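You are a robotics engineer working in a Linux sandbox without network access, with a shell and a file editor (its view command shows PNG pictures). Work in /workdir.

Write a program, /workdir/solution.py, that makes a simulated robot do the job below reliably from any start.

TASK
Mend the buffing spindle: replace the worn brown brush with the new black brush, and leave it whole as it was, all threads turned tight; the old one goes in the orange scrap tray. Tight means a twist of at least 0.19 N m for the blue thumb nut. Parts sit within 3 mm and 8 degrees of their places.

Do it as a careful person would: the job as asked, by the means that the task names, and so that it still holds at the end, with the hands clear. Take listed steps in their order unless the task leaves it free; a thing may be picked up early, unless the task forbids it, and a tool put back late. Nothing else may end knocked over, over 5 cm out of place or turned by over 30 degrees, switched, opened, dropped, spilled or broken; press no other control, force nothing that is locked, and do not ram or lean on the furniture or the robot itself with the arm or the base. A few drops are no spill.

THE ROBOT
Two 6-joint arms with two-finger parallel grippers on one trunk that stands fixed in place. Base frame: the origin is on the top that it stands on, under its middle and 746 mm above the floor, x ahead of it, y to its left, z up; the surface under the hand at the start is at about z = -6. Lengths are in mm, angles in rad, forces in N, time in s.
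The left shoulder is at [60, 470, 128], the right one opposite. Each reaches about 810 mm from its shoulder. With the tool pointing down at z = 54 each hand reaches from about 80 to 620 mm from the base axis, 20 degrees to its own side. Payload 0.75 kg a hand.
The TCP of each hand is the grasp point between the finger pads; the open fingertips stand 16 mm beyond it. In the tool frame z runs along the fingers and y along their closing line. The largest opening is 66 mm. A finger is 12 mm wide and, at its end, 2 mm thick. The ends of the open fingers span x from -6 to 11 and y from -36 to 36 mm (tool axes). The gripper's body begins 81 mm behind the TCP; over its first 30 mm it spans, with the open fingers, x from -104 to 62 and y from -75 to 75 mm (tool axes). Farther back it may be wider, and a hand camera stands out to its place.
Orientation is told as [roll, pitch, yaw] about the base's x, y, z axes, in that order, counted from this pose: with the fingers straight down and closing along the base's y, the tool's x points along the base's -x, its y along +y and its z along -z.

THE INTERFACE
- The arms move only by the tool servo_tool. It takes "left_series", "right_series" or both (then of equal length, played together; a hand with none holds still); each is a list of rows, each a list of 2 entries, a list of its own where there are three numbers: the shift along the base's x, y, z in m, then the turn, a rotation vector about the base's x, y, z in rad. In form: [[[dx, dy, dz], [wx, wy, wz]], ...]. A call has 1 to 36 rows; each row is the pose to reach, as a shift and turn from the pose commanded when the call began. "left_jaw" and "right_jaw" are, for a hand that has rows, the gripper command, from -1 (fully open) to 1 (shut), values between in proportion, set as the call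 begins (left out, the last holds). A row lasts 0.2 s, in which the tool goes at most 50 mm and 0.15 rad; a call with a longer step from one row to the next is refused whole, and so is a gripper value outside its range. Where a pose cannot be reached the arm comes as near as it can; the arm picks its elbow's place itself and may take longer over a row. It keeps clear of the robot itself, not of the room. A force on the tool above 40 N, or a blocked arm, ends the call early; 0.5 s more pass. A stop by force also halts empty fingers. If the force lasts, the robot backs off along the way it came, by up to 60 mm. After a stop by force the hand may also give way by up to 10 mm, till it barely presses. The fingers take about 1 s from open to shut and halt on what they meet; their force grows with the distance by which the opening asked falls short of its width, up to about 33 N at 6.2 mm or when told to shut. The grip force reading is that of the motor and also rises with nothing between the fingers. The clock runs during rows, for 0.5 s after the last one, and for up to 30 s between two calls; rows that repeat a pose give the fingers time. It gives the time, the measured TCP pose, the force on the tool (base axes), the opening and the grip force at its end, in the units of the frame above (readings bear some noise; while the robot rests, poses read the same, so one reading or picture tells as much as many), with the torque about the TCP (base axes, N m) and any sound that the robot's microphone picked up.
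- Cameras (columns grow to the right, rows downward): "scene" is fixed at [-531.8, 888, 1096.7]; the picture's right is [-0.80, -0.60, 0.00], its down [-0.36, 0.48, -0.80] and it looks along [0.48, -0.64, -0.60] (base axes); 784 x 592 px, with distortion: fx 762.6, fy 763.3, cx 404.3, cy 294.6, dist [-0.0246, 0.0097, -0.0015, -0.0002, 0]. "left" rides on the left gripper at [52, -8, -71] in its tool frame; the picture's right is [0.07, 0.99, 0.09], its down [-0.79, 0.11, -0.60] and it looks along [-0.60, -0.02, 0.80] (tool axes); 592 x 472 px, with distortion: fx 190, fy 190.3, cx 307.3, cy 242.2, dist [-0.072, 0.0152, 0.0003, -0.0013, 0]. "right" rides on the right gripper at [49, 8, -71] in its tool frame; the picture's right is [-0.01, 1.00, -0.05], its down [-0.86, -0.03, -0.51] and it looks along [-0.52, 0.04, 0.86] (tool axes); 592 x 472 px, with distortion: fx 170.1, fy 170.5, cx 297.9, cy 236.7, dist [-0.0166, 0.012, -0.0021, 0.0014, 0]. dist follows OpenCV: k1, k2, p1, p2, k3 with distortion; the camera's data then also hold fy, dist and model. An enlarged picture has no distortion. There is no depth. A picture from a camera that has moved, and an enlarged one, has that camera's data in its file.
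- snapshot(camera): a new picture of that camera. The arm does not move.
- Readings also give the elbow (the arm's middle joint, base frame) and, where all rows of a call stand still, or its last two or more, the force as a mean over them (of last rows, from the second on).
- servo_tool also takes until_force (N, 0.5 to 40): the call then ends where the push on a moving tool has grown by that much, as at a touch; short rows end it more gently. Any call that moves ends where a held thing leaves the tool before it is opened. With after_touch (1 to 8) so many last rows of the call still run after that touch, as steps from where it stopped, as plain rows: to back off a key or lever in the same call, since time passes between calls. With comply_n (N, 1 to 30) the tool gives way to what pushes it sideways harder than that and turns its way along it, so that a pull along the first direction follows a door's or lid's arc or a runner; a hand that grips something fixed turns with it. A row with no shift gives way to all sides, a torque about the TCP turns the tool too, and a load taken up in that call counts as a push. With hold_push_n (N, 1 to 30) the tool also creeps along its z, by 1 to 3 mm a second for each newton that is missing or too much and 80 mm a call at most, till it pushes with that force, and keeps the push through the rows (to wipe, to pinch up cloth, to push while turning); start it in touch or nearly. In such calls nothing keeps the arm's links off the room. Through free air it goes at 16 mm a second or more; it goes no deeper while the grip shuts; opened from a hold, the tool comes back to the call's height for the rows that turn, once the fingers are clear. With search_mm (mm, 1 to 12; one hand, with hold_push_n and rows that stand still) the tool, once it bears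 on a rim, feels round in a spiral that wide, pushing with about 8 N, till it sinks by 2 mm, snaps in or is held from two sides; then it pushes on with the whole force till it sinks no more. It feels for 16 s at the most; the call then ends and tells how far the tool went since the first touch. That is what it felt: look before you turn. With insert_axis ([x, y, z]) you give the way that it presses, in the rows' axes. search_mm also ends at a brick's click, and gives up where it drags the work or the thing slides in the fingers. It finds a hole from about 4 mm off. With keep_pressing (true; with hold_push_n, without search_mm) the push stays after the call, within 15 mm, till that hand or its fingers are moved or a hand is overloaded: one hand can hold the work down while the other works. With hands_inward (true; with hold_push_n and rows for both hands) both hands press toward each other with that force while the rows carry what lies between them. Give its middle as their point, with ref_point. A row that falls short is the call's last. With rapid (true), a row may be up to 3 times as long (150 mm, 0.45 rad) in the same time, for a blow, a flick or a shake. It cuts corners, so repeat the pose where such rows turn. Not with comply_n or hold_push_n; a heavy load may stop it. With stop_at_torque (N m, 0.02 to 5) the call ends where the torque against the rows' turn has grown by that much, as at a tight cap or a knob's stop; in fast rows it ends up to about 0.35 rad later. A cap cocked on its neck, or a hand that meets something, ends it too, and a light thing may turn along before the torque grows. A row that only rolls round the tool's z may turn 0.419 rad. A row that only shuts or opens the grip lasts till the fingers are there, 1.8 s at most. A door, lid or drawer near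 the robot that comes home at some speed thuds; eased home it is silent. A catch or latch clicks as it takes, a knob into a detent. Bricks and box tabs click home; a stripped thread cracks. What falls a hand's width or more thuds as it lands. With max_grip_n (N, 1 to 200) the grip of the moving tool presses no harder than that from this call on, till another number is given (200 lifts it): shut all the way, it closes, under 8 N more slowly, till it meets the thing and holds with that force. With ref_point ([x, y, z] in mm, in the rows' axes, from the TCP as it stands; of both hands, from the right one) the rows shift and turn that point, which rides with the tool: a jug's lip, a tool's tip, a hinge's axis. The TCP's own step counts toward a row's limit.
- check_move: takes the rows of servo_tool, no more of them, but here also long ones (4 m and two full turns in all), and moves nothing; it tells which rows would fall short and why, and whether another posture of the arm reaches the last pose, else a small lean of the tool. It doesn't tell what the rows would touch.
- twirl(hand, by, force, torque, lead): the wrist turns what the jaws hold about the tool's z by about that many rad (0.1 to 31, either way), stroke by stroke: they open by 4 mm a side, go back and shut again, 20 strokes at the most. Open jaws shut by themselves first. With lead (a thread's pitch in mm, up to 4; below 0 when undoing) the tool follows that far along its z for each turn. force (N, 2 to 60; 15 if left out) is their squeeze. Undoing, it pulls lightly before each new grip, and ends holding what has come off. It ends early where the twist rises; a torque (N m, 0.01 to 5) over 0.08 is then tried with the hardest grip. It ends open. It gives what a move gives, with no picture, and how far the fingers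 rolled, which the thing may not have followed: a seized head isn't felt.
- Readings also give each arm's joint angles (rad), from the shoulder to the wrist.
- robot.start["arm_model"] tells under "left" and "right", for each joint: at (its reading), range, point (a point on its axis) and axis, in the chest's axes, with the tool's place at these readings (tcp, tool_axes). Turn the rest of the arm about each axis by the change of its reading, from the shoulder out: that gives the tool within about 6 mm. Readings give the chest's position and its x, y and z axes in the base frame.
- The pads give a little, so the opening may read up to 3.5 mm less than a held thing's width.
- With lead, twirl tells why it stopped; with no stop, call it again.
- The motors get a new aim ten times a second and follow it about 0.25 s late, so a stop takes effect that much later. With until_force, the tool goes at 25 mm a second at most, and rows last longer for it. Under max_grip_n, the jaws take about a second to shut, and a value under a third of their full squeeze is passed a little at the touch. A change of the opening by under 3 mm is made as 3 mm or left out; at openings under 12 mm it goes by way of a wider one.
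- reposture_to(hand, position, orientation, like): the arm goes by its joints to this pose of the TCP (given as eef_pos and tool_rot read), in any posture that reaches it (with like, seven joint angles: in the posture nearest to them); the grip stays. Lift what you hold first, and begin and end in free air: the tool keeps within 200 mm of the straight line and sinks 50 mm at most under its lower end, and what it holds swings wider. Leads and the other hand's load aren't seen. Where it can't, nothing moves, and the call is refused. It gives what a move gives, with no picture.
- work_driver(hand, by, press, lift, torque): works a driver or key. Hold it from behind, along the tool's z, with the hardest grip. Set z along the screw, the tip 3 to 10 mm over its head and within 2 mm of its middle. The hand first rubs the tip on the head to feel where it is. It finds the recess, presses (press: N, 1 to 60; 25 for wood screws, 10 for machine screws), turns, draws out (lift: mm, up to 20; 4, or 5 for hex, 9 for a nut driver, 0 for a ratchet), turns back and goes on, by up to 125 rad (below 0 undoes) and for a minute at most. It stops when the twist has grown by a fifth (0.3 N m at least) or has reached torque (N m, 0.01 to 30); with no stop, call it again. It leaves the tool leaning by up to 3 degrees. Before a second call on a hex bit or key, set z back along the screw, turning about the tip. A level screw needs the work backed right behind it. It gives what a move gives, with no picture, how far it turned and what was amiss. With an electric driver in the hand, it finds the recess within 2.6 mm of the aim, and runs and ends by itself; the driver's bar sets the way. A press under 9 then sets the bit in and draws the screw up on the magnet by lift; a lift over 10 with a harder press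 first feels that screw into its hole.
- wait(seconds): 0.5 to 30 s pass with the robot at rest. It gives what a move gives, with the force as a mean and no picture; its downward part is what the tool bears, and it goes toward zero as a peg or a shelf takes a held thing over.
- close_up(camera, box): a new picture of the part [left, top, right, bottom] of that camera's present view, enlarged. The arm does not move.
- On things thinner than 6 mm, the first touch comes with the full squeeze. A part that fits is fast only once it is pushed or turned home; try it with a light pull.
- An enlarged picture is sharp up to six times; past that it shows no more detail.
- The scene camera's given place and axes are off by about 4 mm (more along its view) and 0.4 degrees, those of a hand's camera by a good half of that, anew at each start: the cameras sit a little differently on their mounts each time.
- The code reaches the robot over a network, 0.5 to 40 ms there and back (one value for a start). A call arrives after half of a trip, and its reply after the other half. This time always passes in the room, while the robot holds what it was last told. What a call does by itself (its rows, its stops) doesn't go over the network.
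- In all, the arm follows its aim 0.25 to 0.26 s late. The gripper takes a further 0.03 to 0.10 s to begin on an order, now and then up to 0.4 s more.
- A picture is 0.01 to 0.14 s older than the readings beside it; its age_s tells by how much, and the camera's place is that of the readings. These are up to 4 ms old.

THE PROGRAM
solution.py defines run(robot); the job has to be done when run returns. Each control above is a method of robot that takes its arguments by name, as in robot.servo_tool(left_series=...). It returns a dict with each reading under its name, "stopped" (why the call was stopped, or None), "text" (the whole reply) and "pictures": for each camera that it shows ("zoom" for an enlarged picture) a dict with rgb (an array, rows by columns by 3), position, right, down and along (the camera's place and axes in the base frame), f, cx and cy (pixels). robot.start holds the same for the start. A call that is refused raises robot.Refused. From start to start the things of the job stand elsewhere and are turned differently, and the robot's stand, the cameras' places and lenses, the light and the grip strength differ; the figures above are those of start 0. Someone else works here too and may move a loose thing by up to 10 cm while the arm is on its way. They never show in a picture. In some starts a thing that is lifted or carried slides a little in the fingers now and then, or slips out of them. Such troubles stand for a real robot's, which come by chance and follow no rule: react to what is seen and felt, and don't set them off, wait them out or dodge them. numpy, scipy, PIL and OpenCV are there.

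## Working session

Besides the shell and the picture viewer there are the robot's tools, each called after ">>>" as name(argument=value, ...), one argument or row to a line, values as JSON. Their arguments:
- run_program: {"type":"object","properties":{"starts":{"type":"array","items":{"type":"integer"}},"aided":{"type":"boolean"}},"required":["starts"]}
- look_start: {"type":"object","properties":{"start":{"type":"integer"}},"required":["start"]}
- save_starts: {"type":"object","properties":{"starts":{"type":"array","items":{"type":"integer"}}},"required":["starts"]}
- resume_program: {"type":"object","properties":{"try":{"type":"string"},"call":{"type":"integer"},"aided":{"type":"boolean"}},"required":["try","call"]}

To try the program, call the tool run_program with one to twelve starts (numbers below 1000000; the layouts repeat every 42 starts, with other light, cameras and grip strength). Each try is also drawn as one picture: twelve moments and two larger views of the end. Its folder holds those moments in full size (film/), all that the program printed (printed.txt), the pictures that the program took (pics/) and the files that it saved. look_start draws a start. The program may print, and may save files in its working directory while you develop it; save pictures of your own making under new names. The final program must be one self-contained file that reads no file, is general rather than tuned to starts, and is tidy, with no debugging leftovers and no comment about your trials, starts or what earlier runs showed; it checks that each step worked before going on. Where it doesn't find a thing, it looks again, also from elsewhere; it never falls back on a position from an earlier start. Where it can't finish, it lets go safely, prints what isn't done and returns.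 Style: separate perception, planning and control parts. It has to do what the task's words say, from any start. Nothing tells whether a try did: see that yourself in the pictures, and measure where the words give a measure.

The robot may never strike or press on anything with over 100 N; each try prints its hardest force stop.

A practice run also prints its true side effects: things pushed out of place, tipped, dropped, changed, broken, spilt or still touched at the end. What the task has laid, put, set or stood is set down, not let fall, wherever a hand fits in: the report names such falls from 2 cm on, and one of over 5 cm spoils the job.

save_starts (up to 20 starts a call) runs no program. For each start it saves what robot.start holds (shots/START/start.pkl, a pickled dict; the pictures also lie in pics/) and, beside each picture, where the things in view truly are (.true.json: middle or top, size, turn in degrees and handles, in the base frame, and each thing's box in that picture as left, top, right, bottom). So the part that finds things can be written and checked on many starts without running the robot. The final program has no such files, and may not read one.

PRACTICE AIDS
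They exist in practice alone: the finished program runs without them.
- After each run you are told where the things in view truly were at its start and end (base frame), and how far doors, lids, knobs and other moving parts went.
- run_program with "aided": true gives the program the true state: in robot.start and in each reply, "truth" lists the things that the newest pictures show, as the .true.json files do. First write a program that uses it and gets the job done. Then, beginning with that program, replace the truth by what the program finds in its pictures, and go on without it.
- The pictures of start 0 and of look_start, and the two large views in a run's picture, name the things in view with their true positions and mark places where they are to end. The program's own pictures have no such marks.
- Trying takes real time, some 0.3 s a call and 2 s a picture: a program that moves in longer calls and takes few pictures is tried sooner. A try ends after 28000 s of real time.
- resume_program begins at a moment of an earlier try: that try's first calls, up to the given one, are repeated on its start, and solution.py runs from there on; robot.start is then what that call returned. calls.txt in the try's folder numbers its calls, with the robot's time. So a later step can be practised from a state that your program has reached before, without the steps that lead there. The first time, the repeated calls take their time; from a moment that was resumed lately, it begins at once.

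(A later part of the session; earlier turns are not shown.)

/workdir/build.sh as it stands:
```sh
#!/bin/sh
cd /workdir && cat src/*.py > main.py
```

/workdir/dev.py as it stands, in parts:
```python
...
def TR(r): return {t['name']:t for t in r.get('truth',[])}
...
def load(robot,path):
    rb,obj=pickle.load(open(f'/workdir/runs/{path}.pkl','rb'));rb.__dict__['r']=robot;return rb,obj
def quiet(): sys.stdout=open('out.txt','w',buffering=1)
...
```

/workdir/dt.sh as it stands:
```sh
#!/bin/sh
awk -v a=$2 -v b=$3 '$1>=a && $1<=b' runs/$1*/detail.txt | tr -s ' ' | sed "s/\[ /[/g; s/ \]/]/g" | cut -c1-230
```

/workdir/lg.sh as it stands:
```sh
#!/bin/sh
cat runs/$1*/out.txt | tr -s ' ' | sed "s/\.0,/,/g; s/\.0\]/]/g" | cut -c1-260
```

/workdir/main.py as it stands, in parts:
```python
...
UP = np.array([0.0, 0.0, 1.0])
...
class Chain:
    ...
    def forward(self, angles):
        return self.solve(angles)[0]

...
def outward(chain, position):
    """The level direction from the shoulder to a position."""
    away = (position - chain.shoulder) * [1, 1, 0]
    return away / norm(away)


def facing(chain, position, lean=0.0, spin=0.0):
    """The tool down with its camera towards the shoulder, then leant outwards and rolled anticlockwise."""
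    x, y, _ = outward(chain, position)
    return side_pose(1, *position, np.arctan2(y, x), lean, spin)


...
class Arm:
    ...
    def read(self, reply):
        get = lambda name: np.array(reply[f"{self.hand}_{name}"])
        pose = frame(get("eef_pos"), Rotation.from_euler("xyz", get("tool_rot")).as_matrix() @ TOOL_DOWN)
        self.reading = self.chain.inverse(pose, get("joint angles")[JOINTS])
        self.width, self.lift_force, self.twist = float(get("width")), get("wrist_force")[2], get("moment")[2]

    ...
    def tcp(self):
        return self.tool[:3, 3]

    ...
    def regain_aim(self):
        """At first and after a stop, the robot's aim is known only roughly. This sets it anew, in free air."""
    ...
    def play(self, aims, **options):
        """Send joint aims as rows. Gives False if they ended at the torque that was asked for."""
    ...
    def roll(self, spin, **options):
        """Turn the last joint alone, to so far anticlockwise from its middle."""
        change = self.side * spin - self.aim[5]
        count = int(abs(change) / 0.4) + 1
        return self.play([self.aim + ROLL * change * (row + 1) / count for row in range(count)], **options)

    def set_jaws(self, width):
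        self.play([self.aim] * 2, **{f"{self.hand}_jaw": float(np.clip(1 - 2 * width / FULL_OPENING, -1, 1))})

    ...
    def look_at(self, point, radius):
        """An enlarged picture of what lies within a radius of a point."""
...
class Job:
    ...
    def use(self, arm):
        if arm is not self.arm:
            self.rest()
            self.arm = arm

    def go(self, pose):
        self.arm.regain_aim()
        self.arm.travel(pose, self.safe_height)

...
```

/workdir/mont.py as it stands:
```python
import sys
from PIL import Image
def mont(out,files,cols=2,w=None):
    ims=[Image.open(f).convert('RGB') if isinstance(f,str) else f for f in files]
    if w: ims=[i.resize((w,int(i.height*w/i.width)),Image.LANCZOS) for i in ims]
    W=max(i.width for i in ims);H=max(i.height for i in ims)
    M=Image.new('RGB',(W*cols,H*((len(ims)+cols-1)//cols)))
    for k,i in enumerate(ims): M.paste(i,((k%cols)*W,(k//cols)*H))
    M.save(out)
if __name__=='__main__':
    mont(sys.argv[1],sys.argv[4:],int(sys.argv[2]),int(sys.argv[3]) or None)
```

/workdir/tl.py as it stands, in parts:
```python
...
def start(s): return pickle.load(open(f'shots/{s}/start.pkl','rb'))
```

```bash
cd /workdir && ./build.sh && cat > solution.py <<'E'
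import sys; sys.path.insert(0,"/workdir")
from dev import *
def run(robot):
    quiet();rb,j=load(robot,'023_start39/ck1')
    for a in j.arms[::-1]:
        j.use(a)
        d=outward(a.chain,np.array([300,0,0.]))
        for R in (450,500,520,535,550):
            g=facing(a.chain,a.chain.shoulder*[1,1,0]+d*R+UP*170)
            j.go(g);Z=[];Q=[];F=[]
            for i in range(9):
                r=robot.wait(seconds=0.5);a.read(r);Z.append(a.tcp[2]);Q.append((a.reading-a.aim)[1:3]*1000)
            print(a.hand,R,'q3 %.2f'%a.reading[2],'wait',np.array(Z),np.array(Q).round().astype(int).T.tolist())
            Z=[];Q=[]
            for i in range(6):
                a.roll(0.3*(i%2));Z.append(a.tcp[2]);Q.append((a.reading-a.aim)[1:3]*1000)
            print('     roll',np.array(Z),np.array(Q).round().astype(int).T.tolist())
E
```

```text
(no output)
```

>>> resume_program(
  try="023_start39",
  call=50,
)

```text
start 39: the program ran to its end; ended at 271 s after 168 calls; force stops 0; side effects: none; picture: runs/025_start39/film.png
truly, at the start (base frame, mm): buffing spindle middle [384.0, 1.0, 69.0], turned -125.0 degrees; cotton buffing wheel middle [384.0, 1.0, 41.0], turned -125.0 degrees; steel spacer middle [384.0, 1.0, 60.0], turned -125.0 degrees; new black brush middle [357.0, 185.0, 29.0], turned -73.0 degrees; clamp flange middle [384.0, 1.0, 115.0], turned -125.0 degrees; blue thumb nut middle [384.0, 1.0, 132.0], turned 150.0 degrees; worn brown brush middle [384.0, 1.0, 87.0], turned -125.0 degrees; scrap top [348.0, -224.0, 4.0], turned -79.0 degrees; brush board middle [391.0, 171.0, 10.0], turned -88.0 degrees; orange scrap tray middle [348.0, -224.0, 15.0], turned -79.0 degrees; leaflet middle [614.0, 145.0, 132.0], turned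 -90.0 degrees
truly, at the end (base frame, mm): buffing spindle middle [384.0, 1.0, 69.0], turned -125.0 degrees; cotton buffing wheel middle [384.0, 1.0, 41.0], turned -125.0 degrees; steel spacer middle [384.0, 1.0, 60.0], turned -125.0 degrees; new black brush middle [357.0, 185.0, 29.0], turned -73.0 degrees; clamp flange middle [384.0, 1.0, 115.0], turned -125.0 degrees; blue thumb nut middle [384.0, 1.0, 132.0], turned 150.0 degrees; worn brown brush middle [384.0, 1.0, 87.0], turned -125.0 degrees; scrap top [348.0, -224.0, 4.0], turned -79.0 degrees; brush board middle [391.0, 171.0, 10.0], turned -88.0 degrees; orange scrap tray middle [348.0, -224.0, 15.0], turned -79.0 degrees; red plug middle [324.0, -524.0, 5.0], turned 90.0 degrees; leaflet middle [614.0, 145.0, 132.0], turned -90.0 degrees; red plug middle [293.0, -553.0, 5.0], turned -122.0 degrees; red lead middle [398.0, -561.0, 2.0]
```

```bash
cd /workdir && ./lg.sh 025_start39
```

```text
right 450 q3 1.31 wait [174.4 174.4 174.4 174.4 174.4 174.4 174.4 174.4 174.4] [[9, 9, 9, 9, 9, 9, 9, 9, 9], [2, 2, 2, 2, 2, 2, 2, 2, 2]]
 roll [173.9 173.9 173.6 173.4 173.3 173.3] [[9, 10, 11, 11, 11, 10], [4, 2, 2, 3, 3, 4]]
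right 500 q3 1.00 wait [169.5 169.5 169.5 169.5 169.5 169.5 169.5 169.5 169.5] [[31, 31, 31, 31, 31, 30, 30, 30, 30], [2, 2, 2, 2, 2, 3, 3, 3, 3]]
 roll [169.4 167.2 168.1 168.1 168.5 168.6] [[31, 31, 31, 31, 32, 31], [2, 9, 5, 5, 3, 4]]
right 520 q3 0.87 wait [170.3 170.3 170.3 170.3 170.3 170.3 170.3 170.3 170.3] [[2, 2, 2, 2, 2, 2, 2, 2, 2], [18, 18, 18, 18, 18, 18, 18, 18, 18]]
 roll [169.5 169.5 168.9 168.8 168.9 168.9] [[11, 11, 10, 11, 10, 10], [6, 7, 10, 8, 9, 10]]
right 535 q3 0.69 wait [169.5 169.5 169.5 169.5 169.5 169.5 169.5 169.5 169.5] [[12, 12, 12, 12, 12, 12, 12, 12, 12], [7, 7, 7, 7, 7, 7, 7, 7, 7]]
 roll [167.4 167.8 166. 168.5 169.6 169.8] [[12, 11, 13, 10, 11, 13], [15, 15, 17, 15, 8, 5]]
right 550 q3 0.48 wait [169.5 169.5 169.5 169.5 169.5 169.5 169.5 169.5 169.5] [[-4, -4, -4, -4, -4, -4, -4, -4, -4], [33, 33, 33, 33, 33, 33, 33, 33, 33]]
 roll [169.2 169.6 165.8 164.3 166.7 167.5] [[-1, 6, 11, 10, 11, 15], [29, 15, 18, 26, 15, 6]]
left 450 q3 1.31 wait [173.9 173.9 173.9 173.9 173.9 173.9 173.9 173.9 173.9] [[-2, -2, -2, -2, -2, -3, -3, -3, -3], [16, 16, 16, 16, 16, 16, 16, 16, 16]]
 roll [171.7 171.2 170.5 170.4 170.9 170.7] [[2, 3, 6, 7, 8, 9], [17, 17, 14, 14, 10, 9]]
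left 500 q3 1.00 wait [173.8 173.8 173.8 173.8 173.8 173.8 173.8 173.8 173.8] [[14, 14, 14, 14, 14, 14, 14, 14, 14], [1, 1, 1, 1, 1, 1, 1, 1, 1]]
 roll [171.5 171.4 170.4 171.9 171.9 171.9] [[14, 13, 14, 13, 14, 15], [9, 10, 12, 9, 7, 6]]
left 520 q3 0.87 wait [166.1 166.1 166.1 166.1 166.1 166.1 166.1 166.1 166.1] [[-1, -1, -1, -1, -1, -1, -1, -1, -1], [29, 28, 28, 28, 28, 28, 28, 28, 28]]
 roll [165.8 166.1 166.5 165.9 166.3 166. ] [[4, 3, 8, 9, 12, 11], [21, 23, 12, 11, 6, 8]]
left 535 q3 0.70 wait [170.9 170.9 170.9 170.9 170.9 170.9 170.9 170.9 170.9] [[2, 2, 2, 2, 2, 2, 2, 2, 2], [22, 22, 22, 22, 22, 22, 22, 22, 22]]
 roll [171.3 171.2 169.5 167.7 169.2 169.8] [[10, 11, 11, 9, 12, 11], [5, 4, 11, 20, 10, 9]]
left 550 q3 0.46 wait [171.2 171.2 171.2 171.2 171.2 171.2 171.2 171.2 171.2] [[3, 3, 3, 3, 3, 3, 3, 3, 3], [21, 21, 21, 21, 21, 19, 19, 19, 19]]
 roll [170.2 167.7 165.5 166.4 168.4 168.4] [[17, 13, 11, 15, 16, 16], [-4, 12, 24, 14, 6, 6]]
```

```bash
cd /workdir && cat > solution.py <<'E'
import sys; sys.path.insert(0,"/workdir")
from dev import *
def run(robot):
    quiet();rb,j=load(robot,'023_start39/ck1')
    a=j.arm
    d=outward(a.chain,np.array([300,0,0.]))
    j.go(facing(a.chain,a.chain.shoulder*[1,1,0]+d*550+UP*170))
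    def series(tag,f,n=10):
        Q=[]
        for i in range(n):
            f(i);Q.append((a.reading-a.aim)*1000)
        Q=np.array(Q).round().astype(int).T
        print(tag,*['q%d %s'%(k+1,Q[k]) for k in (0,1,2,4)])
    series('hold1',lambda i:a.play([a.aim]))
    series('hold6',lambda i:a.play([a.aim]*6))
    series('jaw',lambda i:a.set_jaws(40+20*(i%2)))
    series('roll.05',lambda i:a.roll(0.05*(i%2)))
    series('roll.3',lambda i:a.roll(0.3*(i%2)))
    series('roll2',lambda i:a.roll(2*(i%2)))
    def rp(i):
        a.aim[5]=2*(i%2);a.aim_known=False;a.regain_aim()
    series('repost',rp)
    r0=robot.wait(seconds=0.5)['clock'];rp(0);print('repost time',robot.wait(seconds=0.5)['clock']-r0-0.5)
    for i in range(4):
        r=robot.twirl(hand='right',by=3.0,force=20,lead=-1.25);a.read(r);print(r['clock'],((a.reading-a.aim)*1000).round(),[l for l in r['text'].split('\n') if not l.startswith(('left','right','chest','clock'))])
E
```

```text
(no output)
```

>>> resume_program(
  try="023_start39",
  call=50,
)

```text
start 39: the program ran to its end; ended at 212 s after 79 calls; force stops 0; side effects: none; picture: runs/026_start39/film.png
truly, at the start (base frame, mm): buffing spindle middle [384.0, 1.0, 69.0], turned -125.0 degrees; cotton buffing wheel middle [384.0, 1.0, 41.0], turned -125.0 degrees; steel spacer middle [384.0, 1.0, 60.0], turned -125.0 degrees; new black brush middle [357.0, 185.0, 29.0], turned -73.0 degrees; clamp flange middle [384.0, 1.0, 115.0], turned -125.0 degrees; blue thumb nut middle [384.0, 1.0, 132.0], turned 150.0 degrees; worn brown brush middle [384.0, 1.0, 87.0], turned -125.0 degrees; scrap top [348.0, -224.0, 4.0], turned -79.0 degrees; brush board middle [391.0, 171.0, 10.0], turned -88.0 degrees;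 orange scrap tray middle [348.0, -224.0, 15.0], turned -79.0 degrees; leaflet middle [614.0, 145.0, 132.0], turned -90.0 degrees
truly, at the end (base frame, mm): buffing spindle middle [384.0, 1.0, 69.0], turned -125.0 degrees; cotton buffing wheel middle [384.0, 1.0, 41.0], turned -125.0 degrees; steel spacer middle [384.0, 1.0, 60.0], turned -125.0 degrees; new black brush middle [357.0, 185.0, 29.0], turned -73.0 degrees; clamp flange middle [384.0, 1.0, 115.0], turned -125.0 degrees; blue thumb nut middle [384.0, 1.0, 132.0], turned 150.0 degrees; worn brown brush middle [384.0, 1.0, 87.0], turned -125.0 degrees; brush board middle [391.0, 171.0, 10.0], turned -88.0 degrees; orange scrap tray middle [348.0, -224.0, 15.0], turned -79.0 degrees; leaflet middle [614.0, 145.0, 132.0], turned -90.0 degrees; white plug middle [245.0, 535.0, 5.0], turned -100.0 degrees; white plug middle [244.0, 575.0, 5.0], turned 147.0 degrees; white lead middle [339.0, 557.0, 2.0]
```

```bash
cd /workdir && ./lg.sh 026_start39
```

```text
hold1 q1 [5 5 5 5 5 5 5 5 5 5] q2 [-20 -20 -20 -20 -20 -20 -20 -20 -20 -20] q3 [71 71 71 71 71 71 71 71 71 71] q5 [-37 -37 -37 -37 -37 -37 -37 -37 -37 -37]
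hold6 q1 [5 5 5 5 5 5 5 5 5 5] q2 [-20 -20 -20 -20 -20 -20 -20 -20 -20 -20] q3 [71 71 71 71 71 71 71 71 71 71] q5 [-37 -37 -37 -37 -37 -37 -37 -37 -37 -37]
jaw q1 [5 3 3 3 3 3 3 3 3 3] q2 [-6 1 1 1 5 1 11 8 10 7] q3 [40 37 37 37 33 46 13 27 28 33] q5 [-16 -14 -14 -14 -14 -19 0 -8 -8 -10]
roll.05 q1 [3 3 3 3 3 3 3 3 2 2] q2 [ 8 12 14 10 11 15 18 16 14 17] q3 [32 8 28 34 32 2 24 21 26 0] q5 [ -9 2 -11 -13 -13 3 -9 -8 -9 6]
roll.3 q1 [2 2 2 1 2 2 1 1 1 1] q2 [17 15 12 17 12 12 17 14 16 13] q3 [43 39 52 17 44 41 27 23 27 36] q5 [-18 -16 -23 -3 -17 -15 -8 -7 -11 -16]
roll2 q1 [1 1 1 1 1 1 1 1 1 1] q2 [19 27 24 26 25 26 23 24 30 25] q3 [ 5 12 15 -12 6 7 14 15 -3 21] q5 [ 2 -5 -4 9 2 1 -6 -4 5 -6]
repost q1 [1 1 1 1 1 1 1 0 1 1] q2 [24 27 30 29 26 25 24 23 22 30] q3 [27 7 -9 6 5 -1 4 9 17 -3] q5 [-13 -1 8 0 4 6 1 0 -6 7]
repost time 2.700000000000017
205.9 [ 1. 19. 20. -0. -8. 4.] ['fingers rolled: 0.0', 'strokes: 0', 'stopped: the jaws are shut, and hold nothing']
207.9 [ 1. 19. 20. -0. -8. 4.] ['fingers rolled: 0.0', 'strokes: 0', 'stopped: the jaws are shut, and hold nothing']
210.0 [ 1. 19. 20. -0. -8. 4.] ['fingers rolled: 0.0', 'strokes: 0', 'stopped: the jaws are shut, and hold nothing']
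212.0 [ 1. 19. 20. -0. -8. 4.] ['fingers rolled: 0.0', 'strokes: 0', 'stopped: the jaws are shut, and hold nothing']
```

```bash
cd /workdir && cat > solution.py <<'E'
import sys; sys.path.insert(0,"/workdir")
from dev import *
def run(robot):
    quiet();rb,j=load(robot,'023_start39/ck1')
    a=j.arm;a.read(robot.start);a.aim=a.reading.copy();ims=[]
    def st(r):
        a.read(r);T=a.tool;t=TR(r)
        print(T[:3,3],np.degrees(T[:2,2]),'q%.1f'%a.reading[5],r['right_wrist_force'],r['right_moment'],a.width,*[(t[k]['centre'],t[k]['tilt'],t[k]['yaw']) for k in('blue thumb nut','buffing spindle') if k in t])
        p=rb.start0['scene'];c=a.tcp-p['position']-UP*15;z=c@p['along'];u=p['cx']+p['f']*(c@p['right'])/z;v=p['cy']+p['f']*(c@p['down'])/z
        ims.append(Image.fromarray(robot.close_up(camera='scene',box=[int(u-48),int(v-36),int(u+48),int(v+36)])['pictures']['zoom']['rgb']).resize((392,296)))
        ims.append(Image.fromarray(a.look_at(a.tcp,35).rgb).resize((392,296)))
    rb.start0=robot.snapshot(camera='scene')['pictures']
    st(robot.wait(seconds=0.5))
    for i in range(5):
        ax=-a.chain.forward(a.reading)[:3,2]
        st(robot.servo_tool(right_series=[[[0,0,0],(ax*0.373*(k+1)).tolist()] for k in range(3)]))
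    mont('m.jpg',ims,4)
E
python - <<'E'
import json,glob,numpy as np
D=[]
for s in range(42):
    f=glob.glob(f'/workdir/shots/{s}/**/*scene*.true.json',recursive=True)
    if not f: continue
    t=json.load(open(f[0]));t=t if isinstance(t,list) else t.get('things',t)
    for x in t:
        if x['name']=='buffing spindle':
            c=np.array(x.get('centre',x.get('middle')));D.append((int(min(np.hypot(c[0]-60,c[1]-470),np.hypot(c[0]-60,c[1]+470))),s,int(c[0]),int(c[1])))
print(sorted(D))
E
```

```text
[(387, 30, 258, 137), (393, 1, 274, 140), (408, 19, 278, 125), (410, 17, 227, -95), (415, 6, 215, 85), (418, 36, 298, 126), (420, 10, 299, 124), (422, 31, 219, -79), (440, 11, 342, 132), (441, 3, 238, -66), (443, 22, 274, 82), (445, 20, 219, 54), (446, 15, 298, 92), (452, 40, 233, -52), (453, 8, 206, 41), (454, 38, 334, -107), (460, 27, 286, 69), (462, 16, 258, 52), (468, 12, 311, -75), (479, 7, 374, 108), (482, 26, 396, 124), (482, 29, 346, 81), (482, 33, 354, 87), (483, 2, 259, 29), (486, 25, 329, -65), (488, 18, 253, 21), (494, 21, 256, -16), (497, 9, 284, 26), (497, 23, 391, 98), (499, 37, 363, 73), (502, 28, 361, 68), (507, 14, 367, 66), (515, 13, 346, -41), (517, 4, 404, 84), (517, 41, 368, 54), (527, 35, 326, -15), (531, 32, 362, -33), (532, 0, 387, -50), (534, 24, 353, -23), (541, 34, 404, 52), (544, 5, 406, 50), (570, 39, 384, 1)]
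```

>>> resume_program(
  try="023_start39",
  call=139,
  aided=true,
)

```text
start 39: the program ran to its end; ended at 289 s after 19 calls; force stops 0; side effects: bs nut is still touched; picture: runs/027_start39/film.png
truly, at the start (base frame, mm): buffing spindle middle [384.0, 1.0, 69.0], turned -125.0 degrees; cotton buffing wheel middle [384.0, 1.0, 41.0], turned -125.0 degrees; steel spacer middle [384.0, 1.0, 60.0], turned -125.0 degrees; new black brush middle [357.0, 185.0, 29.0], turned -73.0 degrees; clamp flange middle [384.0, 1.0, 115.0], turned -125.0 degrees; blue thumb nut middle [384.0, 1.0, 132.0], turned 150.0 degrees; worn brown brush middle [384.0, 1.0, 87.0], turned -125.0 degrees; scrap top [348.0, -224.0, 4.0], turned -79.0 degrees; brush board middle [391.0, 171.0, 10.0], turned -88.0 degrees; orange scrap tray middle [348.0, -224.0, 15.0], turned -79.0 degrees; leaflet middle [614.0, 145.0, 132.0], turned -90.0 degrees
truly, at the end (base frame, mm): buffing spindle middle [392.0, -23.0, 69.0], turned 132.0 degrees; cotton buffing wheel middle [392.0, -23.0, 41.0], turned 132.0 degrees; steel spacer middle [392.0, -23.0, 60.0], turned 134.0 degrees; new black brush middle [357.0, 185.0, 29.0], turned -73.0 degrees; clamp flange middle [392.0, -23.0, 115.0], turned 131.0 degrees; blue thumb nut middle [392.0, -23.0, 137.0], turned 77.0 degrees; worn brown brush middle [392.0, -23.0, 87.0], turned 133.0 degrees; brush board middle [391.0, 171.0, 10.0], turned -88.0 degrees; orange scrap tray middle [348.0, -224.0, 15.0], turned -79.0 degrees; leaflet middle [614.0, 145.0, 132.0], turned -90.0 degrees; white plug middle [245.0, 535.0, 5.0], turned -100.0 degrees; white plug middle [244.0, 575.0, 5.0], turned 147.0 degrees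; white lead middle [339.0, 557.0, 2.0]
```

```bash
cd /workdir && ./lg.sh 027_start39
```

```text
[389.6 -14.3 144.1] [-0.2 -0.5] q2.8 [7.5, 10, 5.2] [-0.19, 0.21, 0] 29.6 ([388, -12, 137], 0, -131.0) ([388, -12, 69], 0, 41.0)
[395.2 -19.2 149.2] [-1. 0.] q1.7 [0.4, -3.4, -1.6] [0.16, -0.19, -0.04] 29.9 ([394, -17, 141], 1, -71.0) ([394, -17, 69], 0, 74.0)
[395.1 -18.8 145.8] [-1.5 -0. ] q1.0 [6.9, 5.2, -2.6] [-0.12, -0.07, -0.01] 29.9 ([393, -17, 138], 1, -31.0) ([394, -17, 69], 0, 74.0)
[393.5 -24.5 144.4] [-2.6 -1.3] q-0.1 [-2.6, -5.3, -3.8] [0, -0.38, -0.52] 30.3 ([392, -23, 137], 0, 27.0) ([392, -23, 69], 0, 132.0)
[393.4 -24.3 144.5] [-2.9 -1.2] q-0.3 [4.1, 2.9, 3.6] [-0.27, 0, -0.04] 30.3 ([392, -23, 137], 1, 41.0) ([392, -23, 69], 0, 132.0)
[393.6 -24.8 144.6] [-3.5 -0.7] q-0.9 [6.3, 2.9, 4.2] [-0.15, -0.04, -0.07] 30.3 ([392, -23, 137], 1, 77.0) ([392, -23, 69], 0, 132.0)
```

View /workdir/runs/027_start39/m.jpg

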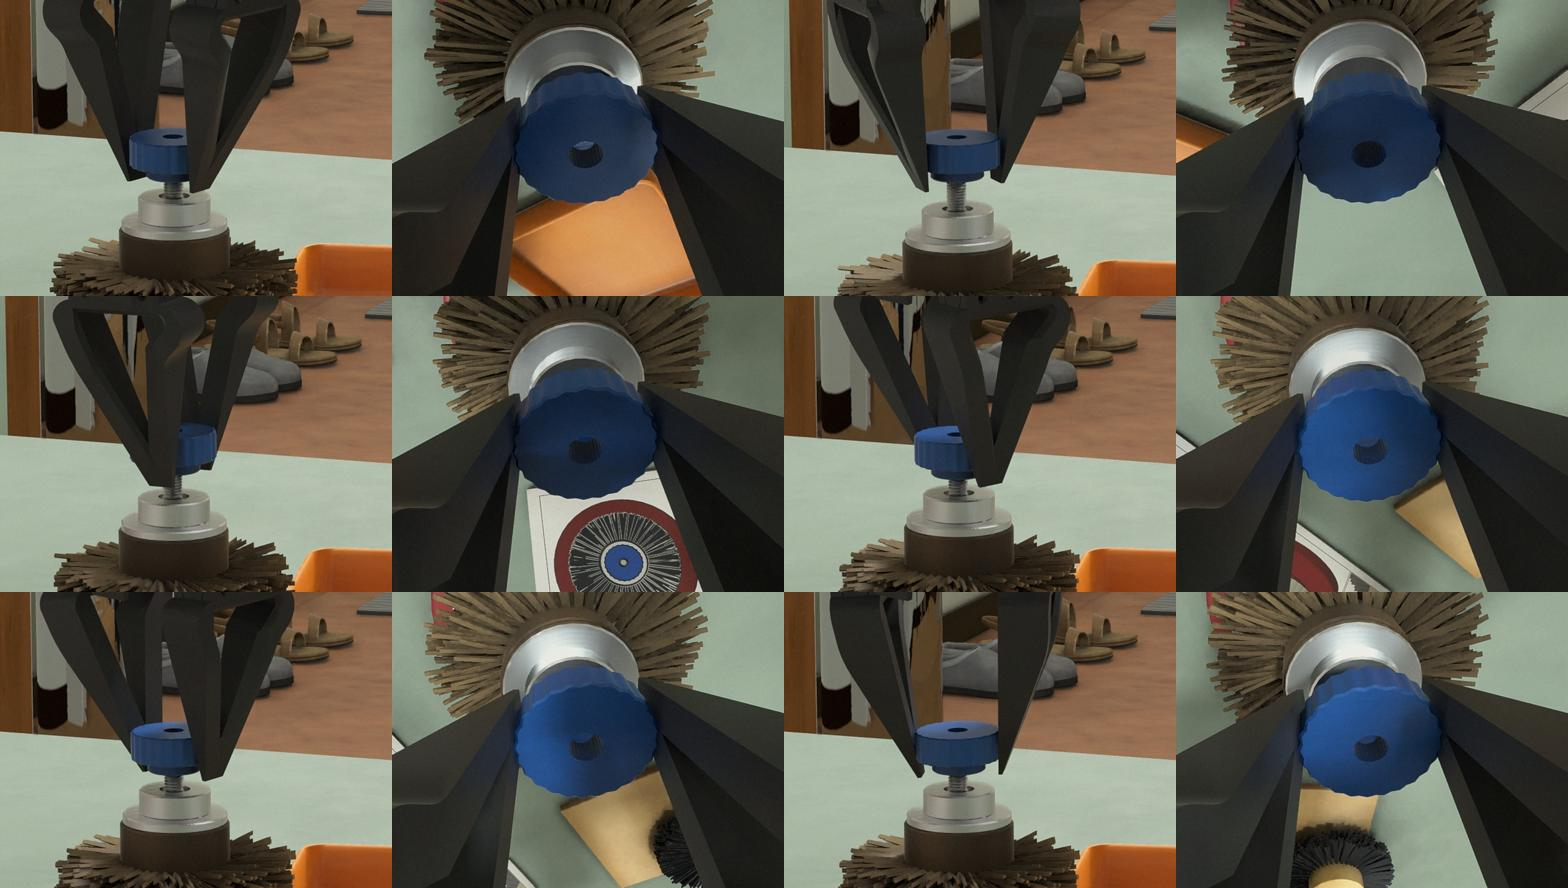

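```bash
cd /workdir && cat > solution.py <<'E'
import sys; sys.path.insert(0,"/workdir")
import trial
def run(robot):
    if robot.start['clock']>700: trial.go(robot,'023_start32/ck7',stop=8)
    else: trial.go(robot,'023_start0/ck5',stop=6)
E
```

```text
(no output)
```

>>> resume_program(
  try="023_start32",
  call=452,
  aided=true,
)

```text
start 32: the program ran to its end; ended at 892 s after 70 calls; force stops 0; side effects: none; picture: runs/028_start32/film.png
truly, at the start (base frame, mm): buffing spindle middle [362.0, -33.0, 68.0], turned -88.0 degrees; cotton buffing wheel middle [362.0, -33.0, 40.0], turned -88.0 degrees; steel spacer middle [362.0, -33.0, 60.0], turned -88.0 degrees; new black brush middle [427.0, 138.0, 25.0], turned -176.0 degrees; clamp flange middle [362.0, -33.0, 114.0], turned -88.0 degrees; blue thumb nut middle [362.0, -33.0, 131.0], turned -160.0 degrees; worn brown brush middle [362.0, -33.0, 87.0], turned -88.0 degrees; scrap top [323.0, -277.0, 2.0], turned -82.0 degrees; orange scrap tray middle [323.0, -277.0, 13.0], turned -82.0 degrees; brush board middle [359.0, 183.0, 9.0], turned -99.0 degrees; leaflet middle [602.0, 42.0, 131.0], turned -93.0 degrees; red plug middle [185.0, -516.0, 4.0], turned -157.0 degrees; red lead middle [266.0, -571.0, 1.0]; white plug middle [323.0, 473.0, 4.0], turned -44.0 degrees
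truly, at the end (base frame, mm): buffing spindle middle [361.0, -37.0, 68.0], turned -119.0 degrees; cotton buffing wheel middle [361.0, -38.0, 40.0], turned -119.0 degrees; steel spacer middle [361.0, -38.0, 60.0], turned -119.0 degrees; new black brush middle [362.0, -37.0, 87.0], turned 127.0 degrees; clamp flange middle [362.0, -37.0, 114.0], turned -134.0 degrees; blue thumb nut middle [361.0, -37.0, 129.0], turned 27.0 degrees; worn brown brush middle [325.0, -276.0, 24.0], turned -108.0 degrees; scrap top [327.0, -275.0, 2.0], turned -84.0 degrees; leaflet middle [602.0, 42.0, 131.0], turned -93.0 degrees; brush board middle [359.0, 183.0, 9.0], turned -99.0 degrees; orange scrap tray middle [327.0, -275.0, 13.0], turned -84.0 degrees; white plug middle [323.0, 473.0, 4.0], turned -44.0 degrees; white lead middle [363.0, 568.0, 1.0]
```

>>> resume_program(
  try="023_start0",
  call=306,
  aided=true,
)

```text
start 0: the program ran to its end; ended at 707 s after 87 calls; force stops 0; side effects: none; picture: runs/029_start0/film.png
truly, at the start (base frame, mm): buffing spindle middle [387.0, -50.0, 65.0], turned -119.0 degrees; cotton buffing wheel middle [387.0, -50.0, 36.0], turned -119.0 degrees; new black brush middle [317.0, 126.0, 24.0], turned -168.0 degrees; clamp flange middle [387.0, -50.0, 112.0], turned -119.0 degrees; blue thumb nut middle [387.0, -50.0, 127.0], turned -119.0 degrees; worn brown brush middle [387.0, -50.0, 83.0], turned -119.0 degrees; scrap top [284.0, -303.0, -2.0], turned -76.0 degrees; brush board middle [340.0, 142.0, 5.0], turned -102.0 degrees; orange scrap tray middle [284.0, -303.0, 9.0], turned -76.0 degrees; leaflet middle [566.0, -158.0, 126.0], turned -94.0 degrees
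truly, at the end (base frame, mm): buffing spindle middle [386.0, -51.0, 65.0], turned -119.0 degrees; cotton buffing wheel middle [386.0, -51.0, 36.0], turned -119.0 degrees; new black brush middle [386.0, -51.0, 83.0], turned 178.0 degrees; clamp flange middle [386.0, -51.0, 112.0], turned -106.0 degrees; blue thumb nut middle [247.0, -142.0, 2.0], turned -163.0 degrees; worn brown brush middle [286.0, -303.0, 20.0], turned -142.0 degrees; scrap top [284.0, -303.0, -2.0], turned -76.0 degrees; leaflet middle [566.0, -158.0, 126.0], turned -94.0 degrees; brush board middle [340.0, 142.0, 5.0], turned -102.0 degrees; white plug middle [292.0, 464.0, 0.0], turned 103.0 degrees; orange scrap tray middle [284.0, -303.0, 9.0], turned -76.0 degrees; white plug middle [213.0, 511.0, 0.0], turned 107.0 degrees; white lead middle [319.0, 531.0, -2.0]
```

```bash
cd /workdir && ./dt.sh 028_start32 452 490 | sed -E 's/ (fl|new)\([^)]*\)//g'; ./lg.sh 029_start0 | tail -12;  ./dt.sh 029_start0 330 362
```

```text
453 781 turn_n/stradd/set_ja [362.2 -26.2 189.4] [-0.1 -0.5] q0.0 lag [-1 22 -9 -2 13 0] F [-1 -1 0] M-0.03 w48.0 nut(362,-35,136 t0 y-55) worn(325,-276,24 t0 y-108) SP(362,-35,68 t
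454 784 stradd/settle [361.2 -27.2 161.3] [-0.3 -0.2] q0.0 lag [-2 -43 205 4 -140 0] F [9 15 3] M-0.01 w48.0
455 786 stradd/settle [362.8 -28.7 168.4] [0. 0.1] q0.0 lag [-1 30 -10 -1 15 4] F [6 10 2] M0.00 w48.0
457 788 stradd/settle [363.2 -28.6 146.2] [-0.1 0.] q0.0 lag [1 18 105 2 -82 -11] F [8 12 2] M-0.04 w48.0
458 790 turn_n/stradd/roll [363.4 -28.6 146.6] [0. 0.1] q-2.8 lag [1 33 9 1 -3 -2800] F [5 8 0] M0.02 w48.0
460 792 turn_n/squeez/set_ja [362.8 -28.3 146.8] [-0.1 0.] q-2.8 lag [2 34 7 2 0 5] F [-2 -2 -2] M0.04 w32.4 nut(362,-35,136 t0 y-54)
461 795 tighte/turn_n/roll [361.8 -29.5 145.9] [-0.3 -0.3] q2.8 lag [2 32 13 2 2 5595] F [-1 -1 -4] M0.05 w32.4 nut(362,-37,135 t0 y-14) SP(362,-37,68 t0 y-91)
462 796 tighte/turn_n/set_ja [362. -29.5 146.] [-0.2 -0.4] q2.8 lag [3 32 12 0 3 0] F [1 2 -2] M0.01 w48.3
463 799 tighte/turn_n/roll [363. -28.2 148.5] [0.1 0.1] q-2.8 lag [2 31 5 0 0 -5594] F [9 15 3] M-0.01 w48.3
464 801 turn_n/squeez/set_ja [363.6 -28.9 148.3] [0.2 0.1] q-2.8 lag [1 30 8 -2 -2 1] F [2 4 0] M0.04 w32.1
465 804 tighte/turn_n/roll [361.7 -29.6 147.8] [-0.3 -0.2] q2.8 lag [2 30 11 3 4 5589] F [0 0 -1] M-0.01 w31.8 nut(361,-39,134 t0 y26) SP(361,-39,68 t0 y-93)
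466 805 tighte/turn_n/set_ja [363.6 -29.3 150.1] [0.3 0.] q2.8 lag [2 29 4 -3 3 0] F [-3 -4 -3] M0.03 w48.0 nut(362,-39,134 t0 y25) SP(362,-39,68 t0 y-93)
467 809 tighte/turn_n/roll [363.2 -29.2 147.7] [0.2 0.] q-2.8 lag [2 29 13 -1 -4 -5587] F [7 10 0] M-0.02 w48.0
469 811 turn_n/settle [362.5 -30.8 144.2] [-0.2 -0.] q-2.8 lag [-1 22 37 3 -17 -6] F [10 14 2] M-0.02 w48.0
470 813 turn_n/settle [362.5 -32. 146.8] [0.1 0.1] q-2.8 lag [2 25 14 -1 -4 13] F [5 10 1] M0.00 w48.0
471 814 turn_n/squeez/set_ja [362.3 -31.8 146.8] [0.1 0.1] q-2.8 lag [3 31 7 0 -1 3] F [5 7 2] M0.02 w31.8 nut(362,-39,134 t0 y26)
472 818 tighte/turn_n/roll [360.7 -33.6 145.9] [-0.4 -0.3] q2.8 lag [3 30 12 3 6 5586] F [4 5 0] M0.01 w31.5 nut(361,-41,133 t0 y66) SP(361,-41,68 t0 y-95)
473 819 tighte/turn_n/set_ja [360.9 -33.5 145.9] [-0.3 -0.2] q2.8 lag [2 30 12 4 5 4] F [-1 0 -3] M0.00 w48.6
474 822 tighte/turn_n/roll [363. -33.3 147.4] [0.1 -0.] q-2.8 lag [1 30 7 -1 3 -5590] F [-2 -4 -4] M0.04 w48.6
475 824 turn_n/squeez/set_ja [362.6 -33.2 147.6] [-0. -0.] q-2.8 lag [1 30 6 1 4 1] F [1 2 1] M0.03 w30.6
476 827 tighte/turn_n/roll [360.4 -28.9 147.3] [0.4 0.6] q2.8 lag [9 28 12 1 -13 5595] F [5 9 -1] M0.04 w30.6 nut(361,-37,133 t1 y105) SP(361,-36,69 t1 y-103)
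477 828 tighte/turn_n/set_ja [362.2 -32.7 147.6] [0.1 0.1] q2.8 lag [3 28 9 0 0 2] F [0 3 -3] M0.03 w48.6 nut(362,-35,132 t0 y104) SP(362,-35,68 t0 y-103)
478 831 tighte/turn_n/roll [361.9 -32.7 148.6] [0.1 0.1] q-2.8 lag [3 27 8 0 2 -5592] F [-2 -2 -3] M0.00 w48.6
480 834 turn_n/settle [364.1 -29.4 143.] [-0. 0.] q-2.8 lag [3 50 -13 2 3 -1] F [-1 -3 0] M-0.01 w48.6
481 836 turn_n/settle [364.1 -29.3 140.5] [0.1 0.1] q-2.8 lag [0 11 17 0 -9 12] F [2 2 -1] M0.04 w48.6
482 838 turn_n/settle [362.4 -29.1 143.4] [-0.1 -0.2] q-2.8 lag [0 23 -2 2 10 -6] F [5 8 2] M0.00 w48.6
483 840 turn_n/squeez/set_ja [361. -29.8 143.4] [-0.2 -0.4] q-2.8 lag [0 20 12 0 1 1] F [7 11 7] M0.01 w30.0 nut(362,-35,132 t0 y103)
484 843 tighte/turn_n/roll [361.7 -30.6 142.7] [-0.3 -0.6] q2.8 lag [-2 23 10 0 4 5583] F [-6 -8 -2] M0.05 w30.0 nut(362,-36,131 t0 y143) SP(362,-36,68 t0 y-104)
485 844 tighte/turn_n/set_ja [361.7 -30.6 142.8] [-0.3 -0.6] q2.8 lag [-2 23 9 0 5 -3] F [-1 -3 -1] M-0.02 w48.0
486 848 tighte/turn_n/roll [361.7 -29.3 143.3] [-0.1 -0.3] q-2.8 lag [-1 23 8 -1 1 -5588] F [1 0 0] M0.01 w48.0
487 849 turn_n/squeez/set_ja [362.5 -29.8 143.3] [-0.2 -0.3] q-2.8 lag [-3 24 6 1 2 5] F [3 4 1] M-0.07 w30.0 nut(362,-36,131 t0 y145)
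488 852 tighte/turn_n/roll [362.7 -30.2 142.5] [-0.3 -0.4] q2.8 lag [-4 24 9 2 1 5592] F [2 2 0] M0.04 w30.0 nut(362,-37,130 t0 y-174) SP(362,-37,68 t0 y-104)
489 853 tighte/turn_n/set_ja [362.5 -29.9 142.5] [-0.2 -0.4] q2.8 lag [-3 24 9 1 1 4] F [3 4 0] M0.00 w48.0
490 857 tighte/turn_n/roll [361.9 -29.1 144.] [-0.1 -0.4] q-2.8 lag [-1 26 0 0 7 -5594] F [-3 -5 -4] M-0.02 w48.0
582 grasp [-0.7 0.3 6.6] lean 0.00 w25.3 
585 taken [ 166.2 -113. 36. ] F -3.4 fl(166,-114,22 t1)
598 inhand True [-1.2 -0.9 6.7] [ 1. -0.] 0.86 fl(385,-49,149 t2)
638 lowered 4.3 [385.3 -47.5 129.6] maxF 11.1 fl(386,-51,116 t0)
643 inhand True [-0.9 -0.9 6.7] [-0.7 0.2] 0.85 fl(386,-51,149 t0)
671 lowered 5.9 [384.8 -48.4 131.3] maxF 8.6 fl(385,-52,118 t0)
674 inhand True [-0.8 -0.8 6.8] [-0.7 0.5] 0.87 fl(384,-50,149 t0)
698 lowered 0.1 [385.7 -47.3 125.5] maxF 7.4 fl(386,-51,112 t0)
701 released 
707 measure r flange [386.6 -47. 118.8] d [0.4 0.3 0.1] t0.6 k1.005 gap1.3 
707 == 6 mounting the nut call 393 
The spindle is mended.
330 604 lower/slide [384.3 -46.3 160.6] [-0.4 -0.7] q-0.0 lag [0 37 12 -3 -8 0] F [10 14 2] M0.03 w25.3 fl(385,-50,147 t0 y-106)
331 605 lower/slide [384.1 -46.4 160.4] [-0.3 -0.6] q-0.0 lag [0 32 11 -3 -5 -11] F [4 6 -2] M0.01 w25.3 fl(385,-50,147 t0 y-105)
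332 607 lower/slide [384.5 -47.2 158.] [-0.3 -0.3] q-0.0 lag [-1 32 19 0 -12 -10] F [10 15 4] M-0.02 w25.3 fl(385,-50,145 t0 y-105)
333 609 lower/slide [384.7 -48.2 157.8] [-0.1 -0.3] q-0.0 lag [0 29 16 -3 -8 -4] F [11 15 3] M0.03 w25.3 fl(385,-51,145 t0 y-106)
334 610 lower/slide [384.2 -48.7 158.3] [-0.2 -0.2] q-0.0 lag [0 31 14 -1 -4 -3] F [3 6 -1] M0.01 w25.3 fl(385,-52,145 t0 y-106)
335 612 lower/slide [384.4 -47.7 158.4] [0.1 0.1] q-0.0 lag [1 33 8 -2 -3 -7] F [8 11 2] M-0.01 w25.3 fl(385,-51,145 t1 y-105)
336 614 lower/slide [384.4 -48. 157.1] [0.2 0.3] q-0.0 lag [0 34 11 0 -6 -7] F [9 11 3] M-0.02 w25.3 fl(385,-51,144 t1 y-105)
337 616 lower/slide [385. -47.5 154.5] [0.2 0.4] q-0.0 lag [0 38 8 0 -6 -7] F [4 6 -1] M0.00 w25.3 fl(386,-50,141 t1 y-105)
338 618 lower/slide [384.2 -48.2 152.7] [0.2 0.2] q-0.0 lag [1 30 12 -1 -4 -6] F [6 8 0] M0.00 w25.3 fl(385,-51,139 t1 y-105)
339 619 lower/slide [384.7 -47.7 151.8] [0.3 0.5] q-0.0 lag [0 35 8 0 -4 -6] F [0 -1 -2] M0.02 w25.3 fl(386,-50,138 t1 y-106)
340 621 lower/slide [384.5 -47.1 144.1] [0.4 0.6] q-0.0 lag [1 24 33 0 -26 -11] F [10 15 2] M0.01 w25.3 fl(386,-50,131 t1 y-105)
341 623 lower/slide [385.3 -48. 140.] [0.4 0.6] q-0.0 lag [-1 31 27 0 -20 -12] F [10 14 3] M0.00 w25.3 fl(386,-51,127 t1 y-105)
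342 625 lower/slide [385.4 -48.4 134.5] [0.7 0.8] q-0.0 lag [0 32 31 -2 -24 -7] F [10 13 2] M0.01 w25.3 fl(386,-51,121 t1 y-105)
343 627 lower/slide [385.1 -48.4 132.7] [0.7 1.] q-0.0 lag [-1 30 20 0 -13 -4] F [1 0 -1] M0.00 w25.3 fl(386,-51,119 t2 y-106)
344 629 lower/slide [384.9 -48.2 131.1] [0.7 1.] q-0.0 lag [-1 26 10 0 -2 -2] F [0 -1 -1] M0.02 w25.3 fl(386,-51,118 t2 y-106)
345 630 lower/slide [385. -48. 128.6] [0.7 1.1] q-0.0 lag [-1 26 6 0 1 -8] F [-5 -8 -3] M0.03 w25.3 fl(386,-51,115 t2 y-105)
346 632 lower/slide [385.1 -48.3 126.9] [0.7 1.] q-0.0 lag [-2 20 7 0 2 -5] F [-4 -5 0] M-0.02 w25.3 fl(386,-51,114 t2 y-106)
347 634 lower/slide [384.9 -48. 125.1] [0.7 1.] q-0.0 lag [-2 19 6 0 4 -6] F [1 1 2] M0.00 w25.3 fl(386,-51,112 t1 y-106) new(386,-51,83 t1 y178)
348 636 lower/slide [385. -47.9 124.9] [0.8 1.2] q-0.0 lag [-3 15 5 0 5 -10] F [0 -2 7] M0.03 w25.3 fl(386,-51,112 t0 y-105) new(386,-51,83 t0 y178)
349 637 lower/slide [385.2 -47.8 124.8] [0.9 1.3] q-0.0 lag [-3 13 1 0 9 -16] F [2 2 11] M0.02 w25.3 new(386,-51,83 t0 y179)
350 638 slip_o/lower_/lower [385.3 -47.5 129.6] [0.9 1.2] q-0.0 lag [-3 14 -24 -1 35 -7] F [-7 -9 -3] M0.02 w25.3 fl(386,-51,116 t0 y-105)
351 641 lift/slide [385.6 -46.8 156.6] [1.1 1.5] q-0.0 lag [-3 29 -105 0 106 -2] F [-1 0 0] M-0.01 w25.3 fl(387,-50,143 t1 y-106)
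352 643 lift/slide [384.8 -48.1 162.7] [0.9 1.3] q-0.0 lag [-3 13 -16 0 27 -6] F [-5 -8 -5] M0.06 w25.3 fl(386,-51,149 t0 y-105)
354 645 slip_o/settle [384.5 -47.8 163.4] [0.3 0.7] q-0.0 lag [-4 40 -31 3 36 -6] F [-10 -12 -5] M-0.01 w25.3 fl(385,-51,150 t1 y-105)
355 647 lower/slide [384.9 -46.7 160.7] [0.3 0.7] q-0.0 lag [-3 15 8 0 -1 -8] F [-7 -8 -4] M0.00 w25.3 fl(385,-50,147 t1 y-105)
356 648 lower/slide [385.1 -46.8 154.9] [0.1 0.5] q-0.0 lag [-3 16 17 0 -7 -7] F [8 12 2] M0.04 w25.3 fl(386,-50,142 t1 y-105)
357 650 lower/slide [384.5 -47.5 152.5] [0. 0.4] q-0.0 lag [-2 30 14 0 -2 -10] F [-3 -4 -5] M0.00 w25.3 fl(385,-51,139 t1 y-105)
358 652 lower/slide [385.6 -46.2 151.3] [0.3 0.6] q-0.0 lag [-1 36 -1 -2 1 -11] F [1 1 -2] M0.01 w25.3 fl(386,-49,138 t1 y-105)
359 654 lower/slide [384.9 -47.4 140.3] [0.2 0.3] q-0.0 lag [-1 30 37 -3 -26 -5] F [12 15 2] M0.00 w25.3 fl(386,-50,127 t1 y-105)
360 656 lower/slide [384.8 -47.5 134.5] [0. 0.3] q-0.0 lag [-1 37 22 -1 -17 -9] F [0 1 -3] M0.05 w25.3 fl(385,-51,121 t1 y-105)
361 658 lower/slide [385. -48. 129.9] [0. 0.2] q-0.0 lag [-2 37 12 -2 -7 -3] F [-1 -2 -4] M0.03 w25.3 fl(385,-51,117 t1 y-106)
362 660 lower/slide [385.3 -47.3 128.3] [0.2 0.4] q-0.0 lag [-1 37 1 -2 1 -2] F [7 10 1] M-0.01 w25.3 fl(386,-51,115 t1 y-106)
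```

```bash
cd /workdir && ./dt.sh 028_start32 491 522 | sed -E 's/ (fl|new)\([^)]*\)//g; s/lag \[[^]]*\]//' | grep -E 'SP|nut\(|squee'; grep -E ' (stopped|heard)' runs/028_start32/out.txt | cut -c1-100; sed -n 1,3p runs/028_start32/printed.txt
```

```text
494 862 turn_n/squeez/set_ja [361.8 -31.4 140.9] [-0.2 -0.1] q-2.8  F [7 10 0] M-0.07 w30.6 nut(362,-37,130 t0 y-173)
495 865 tighte/turn_n/roll [361.1 -31.6 140.7] [-0.3 -0.1] q-0.1  F [-3 -2 2] M-0.21 w30.0 nut(361,-37,129 t0 y37) SP(361,-37,68 t0 y-119)
514 885 tighte/squeez/set_ja [361.5 -31.7 141.7] [0. -0.1] q-0.7  F [1 1 0] M0.02 w30.9 nut(361,-37,129 t0 y36)
516 887 persis/tighte/roll [361.4 -31.8 141.7] [-0.1 -0.1] q-0.7  F [6 10 1] M0.25 w30.9 nut(361,-37,129 t0 y34)
517 888 persis/tighte/roll [361.5 -31.8 141.7] [-0. -0.1] q-0.6  F [6 8 1] M0.31 w30.9 nut(361,-37,129 t0 y31)
518 888 persis/tighte/roll [361.4 -31.8 141.6] [-0. -0.1] q-0.6  F [5 8 0] M0.34 w30.9 nut(361,-37,129 t0 y29)
519 889 persis/tighte/roll [361.4 -31.8 141.7] [-0. -0.] q-0.5  F [4 6 0] M0.39 w30.9 nut(361,-37,129 t0 y27)
865   !! right [361.1 -31.6 140.7] stopped in row 9 (right hand): the torque grew by the amount aske
```

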